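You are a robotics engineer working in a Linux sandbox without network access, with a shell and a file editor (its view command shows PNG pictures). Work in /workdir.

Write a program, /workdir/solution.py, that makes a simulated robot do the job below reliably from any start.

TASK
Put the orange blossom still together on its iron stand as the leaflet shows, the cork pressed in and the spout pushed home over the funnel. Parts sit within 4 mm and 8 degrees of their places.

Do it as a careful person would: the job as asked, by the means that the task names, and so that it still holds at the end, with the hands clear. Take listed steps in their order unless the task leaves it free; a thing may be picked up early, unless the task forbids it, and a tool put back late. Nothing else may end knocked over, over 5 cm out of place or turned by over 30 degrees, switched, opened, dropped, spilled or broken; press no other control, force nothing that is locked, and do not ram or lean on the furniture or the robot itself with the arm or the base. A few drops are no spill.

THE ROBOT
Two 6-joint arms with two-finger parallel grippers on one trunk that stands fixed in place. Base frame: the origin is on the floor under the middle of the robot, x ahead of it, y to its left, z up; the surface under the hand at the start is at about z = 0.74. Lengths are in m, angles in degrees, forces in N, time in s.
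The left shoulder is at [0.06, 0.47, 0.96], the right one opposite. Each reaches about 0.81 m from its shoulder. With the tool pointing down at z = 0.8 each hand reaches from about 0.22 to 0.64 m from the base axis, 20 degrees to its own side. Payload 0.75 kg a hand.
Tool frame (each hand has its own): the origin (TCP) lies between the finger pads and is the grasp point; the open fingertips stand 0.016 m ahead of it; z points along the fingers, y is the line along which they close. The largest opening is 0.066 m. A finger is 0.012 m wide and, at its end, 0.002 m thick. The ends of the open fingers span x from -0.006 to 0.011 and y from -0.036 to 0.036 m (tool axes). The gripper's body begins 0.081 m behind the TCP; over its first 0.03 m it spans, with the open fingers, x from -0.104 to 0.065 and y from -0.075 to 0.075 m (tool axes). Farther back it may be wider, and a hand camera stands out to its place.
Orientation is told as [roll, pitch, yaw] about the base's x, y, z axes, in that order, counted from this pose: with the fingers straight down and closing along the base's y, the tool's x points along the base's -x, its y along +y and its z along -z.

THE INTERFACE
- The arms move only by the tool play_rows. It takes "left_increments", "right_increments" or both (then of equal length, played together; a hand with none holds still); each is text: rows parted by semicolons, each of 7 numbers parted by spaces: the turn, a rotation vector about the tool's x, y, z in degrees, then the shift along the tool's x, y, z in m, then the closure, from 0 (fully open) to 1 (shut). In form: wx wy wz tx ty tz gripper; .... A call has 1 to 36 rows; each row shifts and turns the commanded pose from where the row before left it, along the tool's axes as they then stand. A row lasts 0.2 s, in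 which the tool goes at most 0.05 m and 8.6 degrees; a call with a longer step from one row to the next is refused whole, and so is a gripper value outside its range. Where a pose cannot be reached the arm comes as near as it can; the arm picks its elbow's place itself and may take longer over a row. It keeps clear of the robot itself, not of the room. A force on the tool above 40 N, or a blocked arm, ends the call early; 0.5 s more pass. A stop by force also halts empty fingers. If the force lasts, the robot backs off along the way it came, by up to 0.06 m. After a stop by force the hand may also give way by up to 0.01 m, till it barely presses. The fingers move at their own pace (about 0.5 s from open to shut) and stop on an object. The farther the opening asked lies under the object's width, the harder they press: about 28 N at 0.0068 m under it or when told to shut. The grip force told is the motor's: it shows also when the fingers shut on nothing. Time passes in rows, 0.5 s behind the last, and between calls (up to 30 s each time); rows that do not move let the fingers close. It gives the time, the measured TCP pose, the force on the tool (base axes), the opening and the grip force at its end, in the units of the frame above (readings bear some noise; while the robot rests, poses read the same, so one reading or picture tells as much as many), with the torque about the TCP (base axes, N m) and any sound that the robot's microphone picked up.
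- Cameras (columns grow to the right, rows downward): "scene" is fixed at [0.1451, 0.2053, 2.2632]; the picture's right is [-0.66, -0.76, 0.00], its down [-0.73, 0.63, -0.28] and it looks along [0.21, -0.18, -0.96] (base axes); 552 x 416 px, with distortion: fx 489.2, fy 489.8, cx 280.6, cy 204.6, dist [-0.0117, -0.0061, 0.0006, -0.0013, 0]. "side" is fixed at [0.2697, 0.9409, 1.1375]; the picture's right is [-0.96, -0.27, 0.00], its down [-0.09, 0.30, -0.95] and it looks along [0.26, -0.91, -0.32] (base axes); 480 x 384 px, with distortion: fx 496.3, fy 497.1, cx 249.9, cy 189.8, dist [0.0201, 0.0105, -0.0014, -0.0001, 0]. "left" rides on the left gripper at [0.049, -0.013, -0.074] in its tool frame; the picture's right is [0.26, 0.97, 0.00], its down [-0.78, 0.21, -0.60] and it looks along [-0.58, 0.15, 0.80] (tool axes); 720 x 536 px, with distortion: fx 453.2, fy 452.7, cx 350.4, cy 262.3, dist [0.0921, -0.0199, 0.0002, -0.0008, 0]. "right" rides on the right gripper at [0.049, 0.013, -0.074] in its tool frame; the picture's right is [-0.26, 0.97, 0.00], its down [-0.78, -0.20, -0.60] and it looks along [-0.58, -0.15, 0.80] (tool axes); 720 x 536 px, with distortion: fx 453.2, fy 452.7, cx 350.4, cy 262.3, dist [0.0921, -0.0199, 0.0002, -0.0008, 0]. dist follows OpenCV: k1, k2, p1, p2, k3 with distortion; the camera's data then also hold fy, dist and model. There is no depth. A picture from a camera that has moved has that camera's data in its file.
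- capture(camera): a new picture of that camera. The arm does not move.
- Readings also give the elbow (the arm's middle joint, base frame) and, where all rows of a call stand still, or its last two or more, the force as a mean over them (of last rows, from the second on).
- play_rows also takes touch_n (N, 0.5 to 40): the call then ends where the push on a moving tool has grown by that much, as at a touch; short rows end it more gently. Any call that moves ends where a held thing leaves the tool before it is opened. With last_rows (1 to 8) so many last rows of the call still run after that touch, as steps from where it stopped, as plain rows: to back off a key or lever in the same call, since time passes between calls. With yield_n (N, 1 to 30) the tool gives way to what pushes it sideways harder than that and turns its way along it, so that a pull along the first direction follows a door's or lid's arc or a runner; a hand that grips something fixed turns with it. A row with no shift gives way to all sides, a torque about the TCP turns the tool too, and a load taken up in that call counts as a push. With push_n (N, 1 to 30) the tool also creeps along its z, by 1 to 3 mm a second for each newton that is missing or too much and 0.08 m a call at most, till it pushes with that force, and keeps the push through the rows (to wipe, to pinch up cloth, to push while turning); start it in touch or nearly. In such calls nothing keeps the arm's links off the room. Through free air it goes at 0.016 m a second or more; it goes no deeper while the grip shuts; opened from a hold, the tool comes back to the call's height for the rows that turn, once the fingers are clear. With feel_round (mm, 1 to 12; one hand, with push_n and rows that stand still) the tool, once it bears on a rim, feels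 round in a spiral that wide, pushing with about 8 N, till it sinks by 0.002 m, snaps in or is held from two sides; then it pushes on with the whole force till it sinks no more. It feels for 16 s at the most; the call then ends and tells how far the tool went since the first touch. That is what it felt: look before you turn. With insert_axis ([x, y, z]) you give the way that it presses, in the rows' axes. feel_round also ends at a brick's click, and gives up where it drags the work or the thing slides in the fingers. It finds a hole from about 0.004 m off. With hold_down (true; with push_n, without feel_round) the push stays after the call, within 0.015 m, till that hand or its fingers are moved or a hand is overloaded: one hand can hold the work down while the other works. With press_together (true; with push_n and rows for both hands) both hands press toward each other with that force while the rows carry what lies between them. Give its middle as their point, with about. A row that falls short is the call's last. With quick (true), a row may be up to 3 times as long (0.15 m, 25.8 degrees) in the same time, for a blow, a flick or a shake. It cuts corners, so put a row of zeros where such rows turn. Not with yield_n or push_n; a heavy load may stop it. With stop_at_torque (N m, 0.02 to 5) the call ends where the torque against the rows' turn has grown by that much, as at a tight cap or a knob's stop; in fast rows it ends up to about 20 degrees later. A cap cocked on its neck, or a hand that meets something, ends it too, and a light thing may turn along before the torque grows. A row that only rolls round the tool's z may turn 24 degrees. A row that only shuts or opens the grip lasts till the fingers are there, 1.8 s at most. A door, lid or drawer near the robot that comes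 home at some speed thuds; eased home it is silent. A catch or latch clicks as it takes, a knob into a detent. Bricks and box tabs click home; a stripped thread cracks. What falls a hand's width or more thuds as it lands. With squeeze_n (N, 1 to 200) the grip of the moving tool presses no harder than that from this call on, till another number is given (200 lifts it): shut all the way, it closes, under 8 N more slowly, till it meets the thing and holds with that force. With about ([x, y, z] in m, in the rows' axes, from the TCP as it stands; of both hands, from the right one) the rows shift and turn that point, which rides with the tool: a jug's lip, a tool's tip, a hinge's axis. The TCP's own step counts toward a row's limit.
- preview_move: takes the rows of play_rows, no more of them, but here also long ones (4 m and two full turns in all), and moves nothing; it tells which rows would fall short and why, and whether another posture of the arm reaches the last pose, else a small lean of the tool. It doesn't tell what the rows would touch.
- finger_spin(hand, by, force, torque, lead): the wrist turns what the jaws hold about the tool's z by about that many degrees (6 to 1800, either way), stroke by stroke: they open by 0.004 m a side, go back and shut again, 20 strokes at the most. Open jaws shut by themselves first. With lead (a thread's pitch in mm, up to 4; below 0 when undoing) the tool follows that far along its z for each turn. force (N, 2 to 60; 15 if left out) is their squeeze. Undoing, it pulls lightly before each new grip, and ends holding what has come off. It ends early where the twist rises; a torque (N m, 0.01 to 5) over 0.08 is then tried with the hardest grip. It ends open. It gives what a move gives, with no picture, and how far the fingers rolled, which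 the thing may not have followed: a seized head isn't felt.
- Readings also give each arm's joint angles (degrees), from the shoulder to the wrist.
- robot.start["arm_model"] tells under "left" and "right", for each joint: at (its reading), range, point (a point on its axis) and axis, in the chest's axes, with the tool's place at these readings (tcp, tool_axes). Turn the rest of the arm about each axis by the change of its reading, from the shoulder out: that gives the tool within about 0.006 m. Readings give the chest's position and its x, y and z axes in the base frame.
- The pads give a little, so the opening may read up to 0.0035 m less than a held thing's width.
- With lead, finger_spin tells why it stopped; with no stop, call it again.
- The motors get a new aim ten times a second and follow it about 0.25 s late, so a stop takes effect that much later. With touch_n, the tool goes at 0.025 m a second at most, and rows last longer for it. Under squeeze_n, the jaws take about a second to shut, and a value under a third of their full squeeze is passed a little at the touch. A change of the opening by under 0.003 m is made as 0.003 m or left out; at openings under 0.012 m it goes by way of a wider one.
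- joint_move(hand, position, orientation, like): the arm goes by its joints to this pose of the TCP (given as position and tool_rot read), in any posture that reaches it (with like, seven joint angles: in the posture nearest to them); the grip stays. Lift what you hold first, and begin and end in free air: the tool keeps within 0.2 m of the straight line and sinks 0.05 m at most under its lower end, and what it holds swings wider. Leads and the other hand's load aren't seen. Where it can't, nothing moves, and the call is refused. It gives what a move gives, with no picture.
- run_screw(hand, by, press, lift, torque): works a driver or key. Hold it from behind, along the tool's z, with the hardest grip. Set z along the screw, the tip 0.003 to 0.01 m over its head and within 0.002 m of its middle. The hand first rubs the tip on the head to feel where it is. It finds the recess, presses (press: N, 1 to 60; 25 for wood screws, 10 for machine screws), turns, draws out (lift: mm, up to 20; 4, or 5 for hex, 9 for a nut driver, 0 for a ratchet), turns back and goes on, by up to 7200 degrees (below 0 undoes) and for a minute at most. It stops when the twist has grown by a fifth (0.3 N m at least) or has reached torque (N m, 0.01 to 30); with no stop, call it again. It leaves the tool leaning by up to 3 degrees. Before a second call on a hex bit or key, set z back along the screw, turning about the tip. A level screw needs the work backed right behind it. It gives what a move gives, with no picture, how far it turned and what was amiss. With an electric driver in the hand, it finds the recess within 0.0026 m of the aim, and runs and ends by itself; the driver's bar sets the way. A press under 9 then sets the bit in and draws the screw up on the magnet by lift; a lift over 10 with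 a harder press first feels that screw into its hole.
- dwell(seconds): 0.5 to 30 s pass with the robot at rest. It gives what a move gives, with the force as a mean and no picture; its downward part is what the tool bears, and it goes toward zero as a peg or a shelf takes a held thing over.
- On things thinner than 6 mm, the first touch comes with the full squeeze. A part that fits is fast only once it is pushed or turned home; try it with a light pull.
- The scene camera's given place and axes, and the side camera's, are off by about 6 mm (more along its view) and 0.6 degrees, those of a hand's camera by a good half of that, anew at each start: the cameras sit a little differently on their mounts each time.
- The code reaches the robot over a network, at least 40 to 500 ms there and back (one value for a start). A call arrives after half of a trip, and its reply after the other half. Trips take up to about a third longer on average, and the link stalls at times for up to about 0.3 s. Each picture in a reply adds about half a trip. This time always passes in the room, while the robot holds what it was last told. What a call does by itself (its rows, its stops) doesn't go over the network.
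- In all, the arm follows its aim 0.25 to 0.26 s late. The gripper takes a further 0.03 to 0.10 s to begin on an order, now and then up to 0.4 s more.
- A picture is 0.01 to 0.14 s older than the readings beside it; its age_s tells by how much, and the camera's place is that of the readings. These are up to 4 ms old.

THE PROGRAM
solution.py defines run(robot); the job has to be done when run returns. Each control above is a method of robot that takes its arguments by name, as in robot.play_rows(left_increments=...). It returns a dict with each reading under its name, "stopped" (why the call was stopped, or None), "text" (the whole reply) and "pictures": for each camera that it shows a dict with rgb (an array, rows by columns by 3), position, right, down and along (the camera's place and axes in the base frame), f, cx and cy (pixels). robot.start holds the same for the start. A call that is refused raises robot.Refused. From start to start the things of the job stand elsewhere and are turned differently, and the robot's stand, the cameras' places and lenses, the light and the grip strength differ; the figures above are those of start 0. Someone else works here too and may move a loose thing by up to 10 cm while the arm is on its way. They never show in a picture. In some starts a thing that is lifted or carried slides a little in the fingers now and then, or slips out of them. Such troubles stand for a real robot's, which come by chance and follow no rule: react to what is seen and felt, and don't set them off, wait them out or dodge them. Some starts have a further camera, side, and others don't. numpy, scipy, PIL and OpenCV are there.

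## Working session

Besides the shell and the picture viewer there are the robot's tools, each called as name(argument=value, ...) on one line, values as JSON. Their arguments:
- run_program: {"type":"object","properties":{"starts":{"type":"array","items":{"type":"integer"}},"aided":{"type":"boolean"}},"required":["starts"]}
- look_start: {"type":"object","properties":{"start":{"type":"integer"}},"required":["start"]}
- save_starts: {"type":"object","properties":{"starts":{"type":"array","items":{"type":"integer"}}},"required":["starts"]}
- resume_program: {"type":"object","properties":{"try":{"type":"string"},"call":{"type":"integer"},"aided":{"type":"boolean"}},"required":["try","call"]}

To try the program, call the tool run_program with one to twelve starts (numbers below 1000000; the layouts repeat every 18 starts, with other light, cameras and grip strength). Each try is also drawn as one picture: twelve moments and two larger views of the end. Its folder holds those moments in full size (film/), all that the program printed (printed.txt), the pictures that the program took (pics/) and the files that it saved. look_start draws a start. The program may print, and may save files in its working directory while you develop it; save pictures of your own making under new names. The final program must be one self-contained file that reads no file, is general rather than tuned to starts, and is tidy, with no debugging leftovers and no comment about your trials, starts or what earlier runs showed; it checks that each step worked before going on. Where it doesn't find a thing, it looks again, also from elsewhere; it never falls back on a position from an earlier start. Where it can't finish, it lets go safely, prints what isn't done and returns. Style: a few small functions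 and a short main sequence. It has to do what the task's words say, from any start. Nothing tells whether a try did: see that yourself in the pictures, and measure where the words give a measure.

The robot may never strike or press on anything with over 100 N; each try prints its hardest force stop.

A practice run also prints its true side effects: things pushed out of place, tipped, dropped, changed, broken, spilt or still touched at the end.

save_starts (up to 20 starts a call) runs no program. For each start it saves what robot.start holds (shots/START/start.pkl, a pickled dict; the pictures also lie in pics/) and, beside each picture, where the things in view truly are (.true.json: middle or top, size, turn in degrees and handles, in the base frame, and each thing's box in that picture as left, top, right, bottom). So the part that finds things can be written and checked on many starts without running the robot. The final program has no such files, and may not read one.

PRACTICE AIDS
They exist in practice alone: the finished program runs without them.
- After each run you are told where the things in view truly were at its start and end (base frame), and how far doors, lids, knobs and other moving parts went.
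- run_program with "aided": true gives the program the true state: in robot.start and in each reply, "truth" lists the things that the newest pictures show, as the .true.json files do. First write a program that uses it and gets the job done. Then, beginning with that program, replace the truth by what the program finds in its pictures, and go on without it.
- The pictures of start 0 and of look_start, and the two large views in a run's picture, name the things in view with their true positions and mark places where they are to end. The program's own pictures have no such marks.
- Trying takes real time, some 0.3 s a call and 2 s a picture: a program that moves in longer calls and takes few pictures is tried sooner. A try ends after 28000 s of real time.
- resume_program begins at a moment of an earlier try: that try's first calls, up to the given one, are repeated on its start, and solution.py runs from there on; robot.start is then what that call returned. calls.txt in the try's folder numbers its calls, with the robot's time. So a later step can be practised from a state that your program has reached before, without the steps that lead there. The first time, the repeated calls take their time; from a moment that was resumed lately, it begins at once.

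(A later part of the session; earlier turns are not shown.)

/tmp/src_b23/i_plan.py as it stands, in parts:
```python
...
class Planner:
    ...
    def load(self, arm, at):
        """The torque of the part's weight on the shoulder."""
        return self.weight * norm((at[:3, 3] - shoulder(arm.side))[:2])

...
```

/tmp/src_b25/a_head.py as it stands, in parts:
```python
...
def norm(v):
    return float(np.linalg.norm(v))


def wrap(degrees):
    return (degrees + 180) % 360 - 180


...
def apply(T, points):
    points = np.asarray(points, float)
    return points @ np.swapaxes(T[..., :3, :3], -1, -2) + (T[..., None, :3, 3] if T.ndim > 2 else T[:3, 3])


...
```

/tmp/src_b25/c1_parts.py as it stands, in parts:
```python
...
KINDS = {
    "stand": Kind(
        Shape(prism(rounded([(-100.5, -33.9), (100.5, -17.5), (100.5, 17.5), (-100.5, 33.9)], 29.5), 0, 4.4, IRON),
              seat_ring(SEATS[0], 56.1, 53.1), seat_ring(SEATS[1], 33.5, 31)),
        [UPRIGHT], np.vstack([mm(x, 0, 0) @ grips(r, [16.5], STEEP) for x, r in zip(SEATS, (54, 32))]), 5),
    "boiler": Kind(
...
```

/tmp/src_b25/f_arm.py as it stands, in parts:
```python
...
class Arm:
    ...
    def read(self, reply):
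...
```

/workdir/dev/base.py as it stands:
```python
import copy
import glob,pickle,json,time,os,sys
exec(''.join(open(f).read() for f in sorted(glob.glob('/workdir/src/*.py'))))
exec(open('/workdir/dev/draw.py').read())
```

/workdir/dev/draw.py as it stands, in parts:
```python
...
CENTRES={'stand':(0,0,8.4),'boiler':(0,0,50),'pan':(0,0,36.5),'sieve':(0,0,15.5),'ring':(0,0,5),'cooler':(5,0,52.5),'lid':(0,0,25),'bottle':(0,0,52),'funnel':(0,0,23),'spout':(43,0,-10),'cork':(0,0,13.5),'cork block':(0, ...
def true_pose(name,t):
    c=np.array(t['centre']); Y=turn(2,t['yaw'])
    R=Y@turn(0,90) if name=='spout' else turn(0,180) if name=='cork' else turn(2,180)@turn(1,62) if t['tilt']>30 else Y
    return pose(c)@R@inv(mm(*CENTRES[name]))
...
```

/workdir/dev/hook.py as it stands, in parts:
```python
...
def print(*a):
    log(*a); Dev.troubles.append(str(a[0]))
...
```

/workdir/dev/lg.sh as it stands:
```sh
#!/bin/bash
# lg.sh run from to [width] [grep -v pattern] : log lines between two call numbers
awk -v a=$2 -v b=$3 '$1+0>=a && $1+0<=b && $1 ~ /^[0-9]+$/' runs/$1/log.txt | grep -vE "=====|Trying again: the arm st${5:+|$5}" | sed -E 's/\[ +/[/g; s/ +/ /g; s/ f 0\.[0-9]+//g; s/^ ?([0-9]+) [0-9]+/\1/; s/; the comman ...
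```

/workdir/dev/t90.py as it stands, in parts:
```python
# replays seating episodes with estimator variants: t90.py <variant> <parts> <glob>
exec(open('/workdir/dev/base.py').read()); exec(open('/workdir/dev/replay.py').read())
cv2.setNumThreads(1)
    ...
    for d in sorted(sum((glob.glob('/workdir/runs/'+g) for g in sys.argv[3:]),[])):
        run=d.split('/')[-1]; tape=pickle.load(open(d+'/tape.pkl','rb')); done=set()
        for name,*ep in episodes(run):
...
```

```bash
cd /workdir; cat > dev/t92.py <<'E'
# true offsets (stand axes) of the given parts at each STEP, when they change
exec(open('/workdir/dev/base.py').read())
np.set_printoptions(precision=1,suppress=True,linewidth=200,sign=' ')
names=sys.argv[2:]
for f in sorted(glob.glob(sys.argv[1]+'/tape.pkl')):
    print(f); last=None; marks={}
    for l in open(f.replace('tape.pkl','log.txt')):
        w=l.split()
        if len(w)>3 and w[2] in('STEP','====='): marks.setdefault(int(w[0]),[]).append(' '.join(w[3:]))
    T={}
    for t in pickle.load(open(f,'rb')):
        if t[0]!='look': continue
        T.update(t[11])
        if 'stand' not in T: continue
        S=true_pose('stand',T['stand']); out=[]; key=[]
        def ideal(n,S): return S if n=='stand' else ideal(KINDS[n].support,S)@KINDS[n].seat
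        for n in names:
            if n in T:
                d=(np.array(T[n]['centre'])-apply(ideal(n,S),np.array(CENTRES[n])/1000))@S[:3,:3]*1000
                if norm(d)<8: out.append('%s%s %s'%(n[:3],'*' if n in t[12] else '',d[:2])+(' y%.0f'%wrap(T[n]['yaw']-T['stand']['yaw']) if n in('cooler','spout') else '')); key.append((tuple(T[n]['centre']),n in t[12],T[n]['yaw'] if n in('cooler','spout') else 0))
        if key!=last and out:
            step=[m for c in sorted(marks) if c<t[1] for m in marks[c] if m.startswith(('fit','press','look'))][-1]; m=[m for c in sorted(marks) if c<t[1] for m in marks[c]][-1]
            print('  ',t[1],step,m,' | '.join(out))
        last=key
E
python3 dev/t92.py 'runs/025_*' cooler | cut -c1-100
```

```text
runs/025_start48/tape.pkl
   459 fit cooler seat.lower coo* [ 0.5 -1.8] y1
   463 fit cooler let_go coo [ 0.5 -1.8] y1
   546 fit lid inspect coo [ 1.4 -1.3] y1
   702 fit spout seat.lower coo [-1.3 -2.8] y0
runs/025_start49/tape.pkl
   315 fit cooler seat.lower coo* [ 0.4 -1.5] y2
   337 fit cooler seat.lower coo* [-1.7 -3.8] y0
   338 fit cooler seat.lower coo* [-2.2 -3. ] y0
   341 fit cooler let_go coo [-2.2 -3. ] y0
   416 fit cork seat.lower coo [-1.7 -3.8] y0
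   440 fit lid inspect coo [-1.3 -2.5] y1
   471 fit lid seat.lower coo [-2.2 -3. ] y0
   472 fit lid seat.lower coo [-2.2 -3. ] y0
   475 fit lid let_go coo [-1.7 -3.8] y0
   600 fit spout seat.lower coo [-2.2 -3. ] y1
   606 fit spout seat.lower coo [-2.7 -2.1] y1
   607 fit spout seat.lower coo [-2.2 -3. ] y1
   611 fit spout seat.rise coo [ 0.4 -1.5] y1
   634 fit spout seat.lower coo [-0.4 -2. ] y0
   638 fit spout let_go coo [-1.3 -2.5] y0
runs/025_start50/tape.pkl
   562 fit cork take coo [ 0.7 -2.1] y2
   588 fit cork seat.lower coo [-0.3 -2.4] y2
   589 fit cork seat.lower coo [-0.3 -2.4] y2
   592 fit cork let_go coo [-0.3 -2.4] y2
   616 fit lid inspect coo [ 0.7 -2.1] y2
   649 fit lid seat.lower coo [ 0.7 -2.1] y1
   652 fit lid let_go coo [ 0.7 -2.1] y1
   763 fit spout seat.lower coo [-2.5 -1.9] y1
   767 fit spout let_go coo [-1.5 -1.7] y1
runs/025_start51/tape.pkl
   356 fit cooler seat.lower coo* [ 1.4 -4.1] y1
   357 fit cooler seat.lower coo* [ 1.2 -3.1] y1
   364 fit cooler seat.lower coo* [ 2.4 -3.8] y0
   368 fit cooler let_go coo [ 1.4 -4.1] y0
   410 fit cork seat.lower coo [ 1.2 -3.1] y0
   414 fit cork let_go coo [ 0.7 -5.3] y2
   439 fit lid inspect coo [ 1.6 -5.1] y2
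   588 fit spout seat.lower coo [-0.3 -5.5] y2
   592 fit spout let_go coo [-0.5 -4.6] y2
runs/025_start52/tape.pkl
   481 fit cooler seat.lower coo* [-0.  -1.2] y-1
   485 fit cooler let_go coo [-0.  -1.2] y-1
   517 fit cork seat.lower coo [-0.  -1.2] y-1
   523 fit cork seat.rise coo [-0.  -1.2] y-1
   542 fit cork seat.lower coo [-0.9 -1.7] y-1
   546 fit cork let_go coo [-0.  -1.2] y-1
   571 fit lid inspect coo [ 1.3 -1.7] y-1
   600 fit lid seat.lower coo [ 0.9 -0.8] y-1
   601 fit lid seat.lower coo [ 0.9 -0.8] y-1
   719 fit spout seat.lower coo [-1.4 -0.8] y-2
   723 fit spout let_go coo [-1.4 -0.8] y-2
runs/025_start53/tape.pkl
   557 fit cooler seat.lower coo* [-1.  -2.4] y0
   561 fit cooler let_go coo [-1.  -2.4] y0
   593 fit cork seat.lower coo [-1.9 -2.7] y0
   599 fit cork seat.rise coo [-1.  -2.4] y0
   643 fit lid inspect coo [-0.  -2.1] y0
   801 fit spout seat.lower coo [-4.2 -2.4] y0
   805 fit spout let_go coo [-4.2 -2.4] y0
runs/025_start54/tape.pkl
   467 fit cooler seat.lower coo* [ 1.  -2.7] y0
   471 fit cooler let_go coo [ 1.  -2.7] y0
   528 fit lid inspect coo [ 1.  -2.7] y1
   557 fit lid seat.lower coo [ 1.  -2.7] y0
   673 fit spout seat.lower coo [ 0.  -2.8] y0
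   716 fit spout seat.lower coo [-2. -3.] y0
   717 fit spout seat.lower coo [-3.  -3.1] y0
   740 fit spout take coo [-3.  -3.1] y-1
   760 fit spout seat.lower coo [-4.  -2.2] y-1
   764 fit spout let_go coo [-3.9 -3.1] y-1
runs/025_start55/tape.pkl
   468 fit cooler seat.lower coo* [-0.9 -2.9] y-1
   492 fit cooler seat.lower coo* [-0.9 -2.9] y0
   493 fit cooler seat.lower coo* [-0.9 -2.9] y-1
   496 fit cooler let_go coo [-0.9 -2.9] y0
   702 fit spout seat.lower coo [-4.  -1.1] y1
runs/025_start57/tape.pkl
   464 fit cooler seat.lower coo* [-0.4 -1.7] y-1
   468 fit cooler let_go coo [-0.4 -1.7] y-1
   523 fit lid inspect coo [-0.4 -1.7] y0
   551 fit lid seat.lower coo [ 1.6 -1.4] y0
   552 fit lid seat.lower coo [ 1.7 -2.4] y0
   555 fit lid let_go coo [ 0.6 -1.5] y0
   673 fit spout seat.lower coo [-2.7 -0. ] y-1
   674 fit spout seat.lower coo [-3.7 -0.2] y-1
   683 fit spout seat.lower coo [-6.   1.5] y-2
   684 fit spout seat.lower coo [-6.   1.5] y-1
   687 fit spout let_go coo [-3.9  0.8] y-1
runs/025_start58/tape.pkl
   444 fit cooler seat.lower coo* [ 0.3 -0.9] y0
   448 fit cooler let_go coo [ 0.3 -0.9] y0
   485 fit cork seat.lower coo [-1.6 -1.5] y-1
   491 fit cork seat.lower coo [-3.8 -1.2] y-1
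   492 fit cork seat.lower coo [-3.8 -1.2] y0
   497 fit cork seat.lower coo [-1.3  0.7] y-2
   555 fit lid seat.lower coo [ 0.9  0.4] y-2
   562 fit lid seat.rise coo [-1.  -0.2] y-2
   580 fit lid seat.lower coo [-0.   0.1] y-2
   623 fit bottle let_go coo [-1.  -0.2] y-2
   702 fit spout seat.lower coo [-1.3  0.7] y-2
   703 fit spout seat.lower coo [-2.2  0.4] y-2
runs/025_start59/tape.pkl
   376 fit cooler seat.lower coo* [ 1.  -3.3] y1
   380 fit cooler let_go coo [ 1.  -3.3] y1
   448 fit cork seat.lower coo [-0.4 -3. ] y1
   454 fit cork seat.lower coo [-4.9 -3.3] y1
   455 fit cork seat.lower coo [-5.4 -2.4] y2
   481 fit cork free_hands coo [-1.9 -0.4] y3
   549 fit cork seat.lower coo [-0.4  2.9] y-2
   576 fit cork seat.lower coo [-0.4  2.9] y-2
   581 fit cork seat.rise coo [-0.4  2.9] y-2
   628 fit lid inspect coo [ 1.   2.5] y-1
   659 fit lid seat.lower coo [ 1.5  1.7] y-2
   794 fit spout seat.lower coo [ 1.   2.5] y-2
   797 fit spout let_go coo [ 0.1  2. ] y-2
runs/025_start60/tape.pkl
   389 fit cork take coo [ 0.1 -3.8] y0
   405 fit cork seat.lower coo [-0.9 -3.9] y0
   434 fit lid inspect coo [ 1.1 -3.7] y0
```

```bash
cd /workdir; ls runs | head -80 | tr '\n' ' '; ls dev v | tr '\n' ' '; for r in runs/01[4-9]* runs/02[0-2]*; do echo $r $(ls $r | wc -l) $(grep -c . $r/calls.txt) $(grep -h SOUND $r/log.txt 2>/dev/null | cut -c1-70 | tr '\n' ';'); done
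```

```text
002_start1 003_start8 004_start8 005_start8 006_start8 007_start26 007_start8 008_start10 008_start14 008_start5 008_start9 009_start13 009_start6 010_start1 010_start4 011_start1 012_start18 012_start19 012_start20 012_start21 012_start22 012_start23 012_start24 012_start25 012_start26 013_start27 013_start28 013_start29 013_start30 013_start31 013_start32 013_start33 013_start34 013_start35 014_start17 015_start13 015_start17 016_start17 017_start17 018_start11 018_start13 018_start15 018_start3 018_start7 018_start8 019_start13 020_start13 021_start13 022_start13 023_start36 023_start37 023_start38 023_start39 023_start40 023_start41 023_start42 023_start43 023_start44 023_start45 023_start46 023_start47 024_start36 025_start48 025_start49 025_start50 025_start51 025_start52 025_start53 025_start54 025_start55 025_start57 025_start58 025_start59 025_start60 dev: balls.py base.py base0.py calib.py draw.py e1.py ed.py fake.py fs.py hook.py jm.py kin0.py lg.sh lib0.py mo.py models0.py pads.py plot.py replay.py series.py still.py t1.py t10.py t11.py t12.py t13.py t2.py t20.py t21.py t22.py t23.py t24.py t25.py t26.py t27.py t28.py t29.py t3.py t30.py t31.py t32.py t33.py t34.py t35.py t36.py t37.py t4.py t40.py t41.py t42.py t43.py t44.py t45.py t46.py t47.py t48.py t5.py t50.py t51.py t52.py t53.py t54.py t6.py t60.py t61.py t62.py t63.py t64.py t65.py t66.py t67.py t68.py t7.py t70.py t71.py t72.py t73.py t74.py t75.py t76.py t77.py t78.py t79.py t8.py t80.py t81.py t82.py t83.py t84.py t85.py t86.py t9.py t90.py t91.py t92.py tr.py two.sh vis.py x1.py x2.py x3.py x4.py x5.py x6.py x7.py x8.py xlib.py  v: a.png a.txt b.png b.txt c.png d.png e.png m.png o.png o1.png o1.txt o2.txt s18.png s19.png s20.png s21.png s22.png s23.png s24.png s25.png s26.png s27.png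 s28.png s29.png s30.png s31.png s32.png s33.png s34.png s35.png st18.pkl st27.pkl st32.pkl runs/014_start17 88 209
runs/015_start13 27 21
runs/015_start17 329 449 446 742 SOUND heard thud;
runs/016_start17 8 54
runs/017_start17 7 55
runs/018_start11 766 836
runs/018_start13 654 784 476 943 SOUND heard snap;759 1517 SOUND heard thud;
runs/018_start15 1516 1811
runs/018_start3 291 368
runs/018_start7 208 249
runs/018_start8 225 295
runs/019_start13 17 691
runs/020_start13 22 730
runs/021_start13 16 708
runs/022_start13 15 437 434 854 SOUND heard snap;
```

```bash
cd /workdir; for s in 57 53 55; do bash dev/lg.sh 025_start$s 1 1200 190 'XXXX' | awk '/LEG spout.*cooler/{f=1} f' | awk '/seat.lower/{f=1} f' | head -32; echo; done
```

```text
(no output)
```

```bash
cd /workdir; cat dev/lg.sh; for s in 57 53 55; do awk '/LEG spout.*cooler/{f=1} f' runs/025_start$s/log.txt | awk '/seat.lower/{f=1} f' | head -24 | cut -c1-200; echo; done; for r in 019 020 021; do echo == $r; cat runs/${r}_start13/printed.txt | cut -c1-220 | head -40; done
```

```text
#!/bin/bash
# lg.sh run from to [width] [grep -v pattern] : log lines between two call numbers
awk -v a=$2 -v b=$3 '$1+0>=a && $1+0<=b && $1 ~ /^[0-9]+$/' runs/$1/log.txt | grep -vE "=====|Trying again: the arm st${5:+|$5}" | sed -E 's/\[ +/[/g; s/ +/ /g; s/ f 0\.[0-9]+//g; s/^ ?([0-9]+) [0-9]+/\1/; s/; the commanded.*//' | cut -c1-${4:-230}
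663 1549 ===== seat.lower
664 1552   go l 3 at [ 494  104  925] miss [-0.4  1.1  0.1] 0.4d sag [-0.2  0.  -0.3 -0.6  0.6  0.2] F [-2.5  4.1  4.1] gap 14.7
665 1553   go l 2 at [ 494  101  925] miss [ 1.2  2.6 -0.1] 0.3d sag [ 0.1  0.  -0.4 -0.6  0.6  0.2] F [-3.1  5.2  3.4] gap 14.7
666 1554   go l 2 at [ 493   93  925] miss [ 0.  -2.1  0.5] 0.5d sag [-0.  -0.2  0.2 -0.6  0.2  0.3] F [-4.1  4.1  2.9] gap 14.7
667 1555   go l 4 at [ 492   85  925] miss [ 1.3  2.   0.1] 0.3d sag [ 0.3 -0.2 -0.1 -0.   0.1 -0.2] F [-2.4  6.6  4.2] gap 14.7
668 1557   go l 4 at [ 489   75  925] miss [ 0.2 -0.6  0.4] 0.5d sag [ 0.2 -0.3  0.3 -0.5 -0.1 -0.3] F [-0.4  4.8  4.9] gap 14.7
669 1558   go l 3 at [ 489   71  925] miss [ 1.5  3.3  0.2] 0.3d sag [ 0.5 -0.1  0.  -0.5 -0.2 -0.5] F [-1.4  8.   5.2] gap 14.7
670 1559   go l 2 at [ 488   69  925] miss [ 1.   1.6  0.2] 0.4d sag [ 0.6 -0.  -0.  -0.7 -0.1 -0.4] F [-1.1  7.5  5.6] gap 14.7
671 1560   go l 1 at [ 489   68  925] miss [ 1.1  0.9  0.3] 0.3d sag [ 0.6 -0.   0.  -0.9 -0.1 -0.4] F [-1.4  7.9  6.5] gap 14.7
672 1561   go l 1 at [ 488   67  925] miss [ 0.3 -0.7  0.2] 0.2d sag [ 0.7 -0.   0.  -0.8 -0.1 -0.4] F [ 2.7  2.3  2.5] gap 14.7
673 1561 look r coole 0.78 lid 0.66 pan 0.67 f 0.51 f 0.76 spout 0.78 | err [ 3.9  0.3 -0.6] tilt 0.8/8.0 yaw 78.4/78.0 rel [ 1.  -0.5 -0.4] off [ 1.2 -0.  -0.2] pad [ -1.1  -0.4   0.2 -13.6   4.6  -2
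674 1561 look l spout 0.81 pan 0.48 coole 0.41 | err [ 2.9  0.3 -1. ] tilt 4.8/8.0 yaw 79.6/78.0 rel [ 0.6 -1.5 -1.1] off [ 0.7  0.  -0.7] pad [ -1.2  -0.6   0.2 -18.5   3.4  -3.7]
674 1561 offset 0.3 1.6 turned 4.7
674 1561 ===== seat.rise
676 1566   go l 2 at [ 487   69  925] miss [-1.4 -2.7  0.3] 0.5d sag [-0.3 -0.2  0.1 -0.1  0.5 -0.1] F [ 3.8 -7.7 -4.7] gap 14.7
677 1567   go l 1 at [ 489   73  925] miss [ 0.8  1.3 -0. ] 0.3d sag [-0.3 -0.3  0.1  0.1  0.5 -0.1] F [ 1.8 -4.9 -4.2] gap 14.7
677 1567 ===== seat.lower
678 1568   go l 4 at [ 489   69  924] miss [ 2.7  3.8  0.1] 0.8d sag [ 0.  -0.2  0.  -0.5  0.5  0.1] F [-1.   4.9  4. ] gap 14.7
679 1569   go l 2 at [ 489   69  924] miss [ 2.7  3.4 -0. ] 0.8d sag [ 0.3 -0.2  0.1 -0.9  0.4  0.1] F [-1.5  5.6  2.8] gap 14.7
680 1570   go l 2 at [ 487   66  925] miss [ 1.3  0.7  0.4] 0.4d sag [ 0.5 -0.2  0.1 -0.9  0.2  0. ] F [ 2.1  2.   0.2] gap 14.7
681 1571   go l 1 at [ 487   66  925] miss [ 1.1  0.5  0.5] 0.3d sag [ 0.6 -0.1  0.1 -0.9  0.4 -0. ] F [ 3.8 -0.7 -4.8] gap 14.7
682 1572   go l 1 at [ 485   65  926] miss [-0.9 -0.5  1.7] 0.2d sag [ 0.6 -0.1  0.1 -0.9  0.4 -0. ] F [ 3.  -0.5  0.7] gap 14.7
683 1572 look r coole 0.65 lid 0.61 pan 0.70 f 0.58 spout 0.84 f 0.67 | err [ 2.2 -0.1 -0.5] tilt 1.3/4.0 yaw 78.4/78.0 rel [-0.8 -1.6  0.6] off [-0.9 -0.4  0.7] pad [ -0.7  -0.5  -0.5 -18.6   4.4  -3
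684 1572 look l spout 0.80 pan 0.48 ring 0.41 coole 0.36 | err [ 1.4 -0.1 -0.5] tilt 3.6/4.0 yaw 79.4/78.0 rel [-1.4 -1.2  0.5] off [-1.6 -0.   0.5] pad [ -0.7  -0.7   0.2 -21.4   3.5  -4.2]

792 1945 ===== seat.lower
793 1948   go l 3 at [ 516   96  927] miss [ 0.1 -0.3 -0.3] 0.2d sag [ 0.  -0.4  0.4 -0.2  0.1 -0. ] F [-2.6  4.9  2.4] gap 15.6
794 1950   go l 2 at [ 514   91  928] miss [ 0.4  0.7  0.2] 0.5d sag [ 0.  -0.3  0.4 -0.5  0.2  0.5] F [-3.5  4.8  2.3] gap 15.6
795 1951   go l 2 at [ 512   85  928] miss [ 0.1 -0.2  0. ] 0.2d sag [ 0.1 -0.2  0.4 -0.4  0.2  0.6] F [-3.2  5.2  2.1] gap 15.6
796 1953   go l 4 at [ 509   76  928] miss [ 0.3  0.5 -0. ] 0.1d sag [ 0.1 -0.2  0.4 -0.3  0.2  0.6] F [-2.1  4.7  1.2] gap 15.6
797 1954   go l 4 at [ 506   67  927] miss [ 0.6  0.  -0.5] 0.1d sag [ 0.2 -0.3  0.4 -0.1  0.2  0.4] F [-2.8  4.6  3. ] gap 15.6
798 1956   go l 3 at [ 505   62  927] miss [ 1.8  2.6 -0.5] 0.3d sag [ 0.5 -0.3  0.3 -0.   0.2  0.1] F [-2.8  6.8  2.4] gap 15.6
799 1957   go l 2 at [ 504   61  927] miss [ 1.5  2.3 -0.6] 0.6d sag [ 0.7 -0.2  0.2 -0.2  0.2 -0. ] F [-1.4  7.2  3.6] gap 15.6
800 1958   go l 1 at [ 503   59  927] miss [ 0.4 -0.1 -0.2] 0.2d sag [ 0.7 -0.3  0.3 -0.4  0.1  0. ] F [-0.6  5.8  1.6] gap 15.6
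801 1958 look r lid 0.59 pan 0.69 coole 0.58 f 0.48 | err [ 7.2 -2.  -0.7] tilt 0.1/1.0 yaw 71.3/71.0 rel [ 1.8 -1.3 -0.9] off [ 0.9  0.1 -1.5] pad [-0.3  0.3 -0.9 -1.4  0.2 -0.5]
802 1958 look l spout 0.80 coole 0.54 pan 0.29 | err [ 7.4 -2.2  0. ] tilt 0.4/1.0 yaw 70.9/71.0 rel [ 2.  -1.6 -0.2] off [ 1.3 -0.2 -0.6] pad [-0.1  0.2 -1.  -1.3  0.1 -0.7]
802 1958 offset 0.3 0.9 turned 0.6
802 1958 ===== let_go
803 1967 grip l gap 44.9 force 0.1
804 1970   go l 11 at [ 451   67  924] miss [-1.7 -2.8 -2.2] 0.8d sag [-0.  -0.7  0.5 -0.4  0.   0.8] F [ 3.4 -3.8 -4.1] gap 44.9
805 1970 look r f 0.57 lid 0.66 pan 0.66 coole 0.68 spout 0.87 f 0.18 | err [ 8.1 -2.9 -0.2] tilt 1.9/2.0 yaw 72.4/72.0 rel [ 3.3 -1.7 -1.6] off [ 1.2  0.2 -2. ]
806 1970 look l spout 0.85 pan 0.51 coole 0.39 funne 0.72 | err [ 7.4 -3.   0.5] tilt 2.6/2.0 yaw 72.0/72.0 rel [ 2.4 -1.7 -1. ] off [ 0.5  0.1 -1.4]
806 1970 SITS spout True 0.5 -1.4 2.8
806 1970 STEP g
806 1970 ===== look_over
806 1970 ===== review
808 1988   go l 40 at [ 521  184  996] miss [-1.4  1.1  0.4] 1.0d sag [ 0.1 -0.4  0.1 -0.4 -0.1 -0.1] F [-5.4  2.9 -0.4] gap 66.0
809 1988 look l coole 0.80 pan 0.66 lid 0.76 funne 0.81 funne 0.76 spout 0.67 cork  0.87 | err [ 7.6 -1.7  0. ] tilt 1.8/2.0 yaw 72.3/72.0 rel [ 0.9 -0.4 -0.2] off [-1.   1.3 -1.1]
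810 1992   go r 5 at [ 392   58  970] miss [-1.  -1.  -1.1] 0.4d sag [-0.2 -0.4 -0.3 -0.3  0.   0.3] F [ 0.5  1.3  2. ] gap 66.0

693 1554 ===== seat.lower
694 1556   go l 2 at [ 474   94  925] miss [-0.7  0.6 -2.5] 0.4d sag [-0.1 -0.3  0.3 -0.6  0.3  0. ] F [-2.5  3.8  0.5] gap 16.0
695 1558   go l 3 at [ 474   89  928] miss [-0.5  1.3 -0.1] 0.2d sag [-0.1 -0.2  0.1 -0.7  0.4  0.1] F [-1.4  4.5  1.7] gap 16.0
696 1559   go l 2 at [ 474   82  928] miss [ 0.4 -0.6 -0. ] 0.3d sag [-0.1 -0.3  0.2 -0.5  0.2 -0.1] F [-2.5  5.2  2.4] gap 16.0
697 1560   go l 4 at [ 474   71  928] miss [ 0.6 -1.1 -0. ] 0.3d sag [-0.2 -0.5  0.6 -0.7  0.1  0.4] F [-2.6  4.1  2. ] gap 16.0
698 1561   go l 4 at [ 473   64  928] miss [ 0.8  2.5 -0.1] 0.1d sag [ 0.2 -0.3  0.1 -0.1  0.1 -0. ] F [-2.4  4.8  1.5] gap 16.0
699 1563   go l 4 at [ 474   55  927] miss [ 2.5  0.9 -0.3] 0.6d sag [ 0.4 -0.5  0.5 -0.2  0.2 -0.4] F [-3.2  8.2  1.8] gap 16.0
700 1564   go l 1 at [ 474   55  927] miss [ 2.1  1.1 -0.7] 0.4d sag [ 0.6 -0.5  0.7 -0.4  0.2 -0.3] F [ 5.5 -3.1  0.8] gap 16.0
701 1565   go l 1 at [ 470   54  927] miss [-1.5  0.3 -0.6] 0.4d sag [ 0.5 -0.5  0.5 -0.4  0.  -0.3] F [ 3.1 -2.6 -3.6] gap 16.0
702 1565 look r lid 0.53 coole 0.61 pan 0.69 cork 0.83 | err [ 4.  -1.2 -1.2] tilt 0.7/1.0 yaw 86.3/86.0 rel [ 0.9 -1.6 -1.3] off [-1.2 -0.6 -0.6] pad [-0.7  0.4  0.2  0.6 -0.2 -0.5]
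703 1565 look l spout 0.79 pan 0.45 coole 0.42 | err [ 3.8 -1.3 -1.2] tilt 0.4/1.0 yaw 86.9/86.0 rel [ 0.7 -1.  -1.4] off [-1.4  0.  -0.3] pad [-0.6  0.4  0.4  0.4 -0.9 -0.8]
703 1565 offset -0.1 1.0 turned 0.5
703 1565 ===== let_go
704 1569 grip l gap 44.8 force 0.1
705 1571   go l 11 at [ 418   70  928] miss [-2.5 -1.  -0.4] 0.4d sag [-0.1 -0.5  0.4 -0.3 -0.3  0. ] F [ 3.  -4.6 -4.3] gap 44.8
706 1571 look r lid 0.55 coole 0.61 pan 0.69 cork 0.83 | err [ 1.7 -3.2  0.4] tilt 0.4/2.0 yaw 87.7/88.0 rel [-0.1 -1.2 -0.3] off [-1.4  0.  -0.3]
707 1571 look l spout 0.87 pan 0.49 coole 0.53 funne 0.79 | err [ 3.8 -3.2 -0.3] tilt 2.8/2.0 yaw 89.5/88.0 rel [ 1.8 -1.6 -1.1] off [ 0.4 -0.4 -1.4]
707 1571 SITS spout True 0.6 -1.4 3.6
707 1571 STEP g
707 1571 ===== look_over
707 1571 ===== review
709 1588   go l 34 at [  453   166  1000] miss [-1.1  0.3  2.7] 0.4d sag [-0.  -0.1  0.1 -0.6 -0.2 -0. ] F [ 3.6 -1.4 -0.8] gap 66.0
710 1588 look l coole 0.80 pan 0.65 lid 0.74 funne 0.79 f 0.73 spout 0.72 f 0.54 boile 0.76 funne 0.78 cork  0.88 ring 0.70 | err [ 2.9 -3.8 -1.7] tilt 3.4/2.0 yaw 87.7/88.0 rel [ 1.2 -1.4 -1.5] off [
711 1598   go r 34 at [ 371   58  991] miss [-2.9 -1.7 -2.4] 0.7d sag [-0.1 -0.8 -1.8 -0.1  0.6 -0.4] F [ 0.7  0.5  3.1] gap 65.6

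== 019

    ~~~~~~~~~^^^^^^^
  File "solution.py", line 1997, in g
    r=f(*a,**k)
  File "solution.py", line 939, in play
    raise Trouble(f"the arm stopped ({cut_short})")
<run_path>.Trouble: the arm stopped (stopped in row 3 (left hand): the arm was blocked; the commanded pose is now the measured one)

== 020
False
== 021
)
<run_path>.Trouble: the arm stopped (stopped in row 1 (left hand): the force on the tool passed its limit at 40 N (the readings are from after the stop); the commanded pose is now the measured one)
```

```bash
cd /workdir; cat > /tmp/q.py <<'E'
exec(open('/workdir/dev/base.py').read())
np.set_printoptions(precision=1,suppress=True,linewidth=200,sign=' ')
for f in sorted(glob.glob('runs/025*/tape.pkl')):
    T={}; last=None; out=[]
    for t in pickle.load(open(f,'rb')):
        if t[0]=='reply' and 'heard' in t[4] and t[4]['heard']: out.append('%d:%s F%s'%(t[1],t[4]['heard'],np.round([norm(t[4][h+'_contact_force']) for h in('left','right')])))
        if t[0]!='look': continue
        T.update(t[11])
        if 'cork' in T and 'cooler' in T:
            d=(np.array(T['cork']['centre'])-apply(true_pose('cooler',T['cooler'])@KINDS['cork'].seat,(0,0,.0135)))*1000
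            k=(round(d[2]),T['cork']['tilt'],'cork' in t[12])
            if norm(d[:2])<5 and d[2]<12 and k!=last: out.append('%d:z%d t%d%s'%(t[1],k[0],k[1],'*' if k[2] else '')); last=k
    print(f[5:16],' '.join(out))
E
python3 /tmp/q.py; python3 - <<'E'
import json,glob
for f in glob.glob('/workdir/shots/0/pics/*scene*.true.json'):
    d=json.load(open(f)); print({k:v for k,v in d.items() if k!='things'})
    for t in d['things']: print(t)
E
ls /workdir/runs/025_start48 | grep -v -E '^(o|r|snap_)[0-9]'; cat /workdir/runs/025_start48/printed.txt | head
```

```text
025_start48 519:z1 t0* 523:z1 t0 541:snap F[  2.  18.] 546:z0 t0
025_start49 415:z1 t1* 419:z1 t0 436:snap F[  3.  17.] 440:z0 t0 606:z-2 t0 607:z0 t0
025_start50 588:z1 t1* 589:z0 t1* 592:z1 t0 612:snap F[  1.  15.] 616:z0 t0 649:z-1 t0 652:z0 t0 763:z-2 t0 767:z0 t0
025_start51 410:z1 t1* 414:z1 t0 435:snap F[  2.  28.] 439:z0 t0
025_start52 517:z9 t0* 542:z-1 t0* 546:z1 t0 566:snap F[  3.  26.] 571:z0 t0 600:z-1 t0 601:z0 t0 719:z-2 t0 723:z0 t0
025_start53 593:z9 t1* 617:z1 t1* 618:z1 t0* 621:z1 t0 639:snap F[  2.  20.] 643:z0 t0 801:z-2 t0 805:z0 t0
025_start54 500:z2 t1* 504:z1 t0 524:snap F[  1.  22.] 528:z0 t0 760:z-2 t0 764:z0 t0
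025_start55 525:z1 t1* 529:z1 t0 547:snap F[  2.  18.] 551:z0 t0
025_start57 497:z2 t1* 501:z1 t0 519:snap F[  2.  17.] 523:z0 t0 551:z-1 t0 555:z0 t0 683:z-2 t1 687:z0 t0
025_start58 348:thud F[ 2.  2.] 479:z2 t1* 485:z2 t0* 491:z0 t0* 497:z3 t2* 501:z1 t0 521:snap F[  1.  23.] 525:z0 t0
025_start59 448:z1 t2* 454:z0 t3* 461:z-2 t1* 467:z-3 t3* 474:z-4 t3* 475:z-5 t3* 565:z11 t1* 576:z9 t1* 594:z1 t1* 598:z1 t0 624:snap F[  2.  23.] 628:z0 t0
025_start60 405:z1 t1* 409:z1 t0 430:snap F[  1.  18.] 434:z0 t0
{'time_s': 0.0}
{'name': 'iron stand', 'centre': [0.606, -0.096, 0.748], 'size': [0.26, 0.127, 0.017], 'yaw': -112.0, 'tilt': 0, 'foot_top_z': [0.74, 0.757], 'box': [217, 151, 298, 200]}
{'name': 'copper boiler', 'centre': [0.44, 0.423, 0.79], 'size': [0.141, 0.134, 0.1], 'yaw': -140.0, 'tilt': 0, 'foot_top_z': [0.74, 0.84], 'handles': [[0.398, 0.388, 0.834], [0.481, 0.459, 0.834]], 'box': [133, 292, 182, 341]}
{'name': 'blossom pan', 'centre': [0.648, 0.439, 0.776], 'size': [0.146, 0.146, 0.073], 'yaw': 84.0, 'tilt': 0, 'foot_top_z': [0.74, 0.813], 'handles': [[0.656, 0.504, 0.806], [0.641, 0.373, 0.806]], 'box': [86, 241, 136, 289]}
{'name': 'sieve disc', 'centre': [0.421, 0.169, 0.755], 'size': [0.111, 0.111, 0.031], 'yaw': -87.0, 'tilt': 0, 'foot_top_z': [0.74, 0.771], 'handles': [[0.421, 0.169, 0.764]], 'box': [213, 250, 249, 286]}
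{'name': 'cork ring', 'centre': [0.598, 0.165, 0.745], 'size': [0.136, 0.136, 0.01], 'yaw': -86.0, 'tilt': 0, 'foot_top_z': [0.74, 0.75], 'handles': [[0.602, 0.102, 0.746], [0.593, 0.229, 0.746]], 'box': [175, 204, 218, 246]}
{'name': 'copper cooler', 'centre': [0.663, -0.433, 0.792], 'size': [0.202, 0.138, 0.105], 'yaw': -52.0, 'tilt': 0, 'foot_top_z': [0.74, 0.845], 'handles': [[0.609, -0.469, 0.838], [0.711, -0.389, 0.838]], 'box': [303, 70, 346, 120]}
{'name': 'copper lid', 'centre': [0.447, -0.598, 0.765], 'size': [0.136, 0.136, 0.05], 'yaw': -80.0, 'tilt': 0, 'foot_top_z': [0.74, 0.79], 'handles': [[0.447, -0.598, 0.783]], 'box': [381, 98, 421, 134]}
{'name': 'blossom water bottle', 'centre': [0.437, -0.405, 0.792], 'size': [0.054, 0.054, 0.104], 'yaw': -40.0, 'tilt': 0, 'foot_top_z': [0.74, 0.844]}
{'name': 'tin funnel', 'centre': [0.433, 0.028, 0.763], 'size': [0.052, 0.049, 0.046], 'yaw': -2.0, 'tilt': 0, 'foot_top_z': [0.74, 0.786], 'box': [257, 225, 271, 240]}
{'name': 'spout pipe', 'centre': [0.424, -0.06, 0.748], 'size': [0.086, 0.017, 0.037], 'yaw': -104.0, 'tilt': 90, 'foot_top_z': [0.736, 0.76], 'box': [274, 210, 297, 231]}
{'name': 'cork stopper', 'centre': [0.483, -0.261, 0.753], 'size': [0.022, 0.022, 0.027], 'yaw': 39.0, 'tilt': 180, 'foot_top_z': [0.74, 0.767], 'box': [317, 165, 324, 172]}
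{'name': 'stopper block', 'centre': [0.385, -0.25, 0.749], 'size': [0.044, 0.044, 0.018], 'yaw': -90.0, 'tilt': 0, 'foot_top_z': [0.74, 0.758], 'box': [329, 183, 348, 202]}
{'name': 'funnel block', 'centre': [0.395, -0.165, 0.751], 'size': [0.05, 0.05, 0.022], 'yaw': -90.0, 'tilt': 0, 'foot_top_z': [0.74, 0.762], 'box': [305, 195, 328, 218]}
calls.txt
film
film.png
log.txt
pics
printed.txt
solution.py
tape.pkl
714 calls 0 troubles
```

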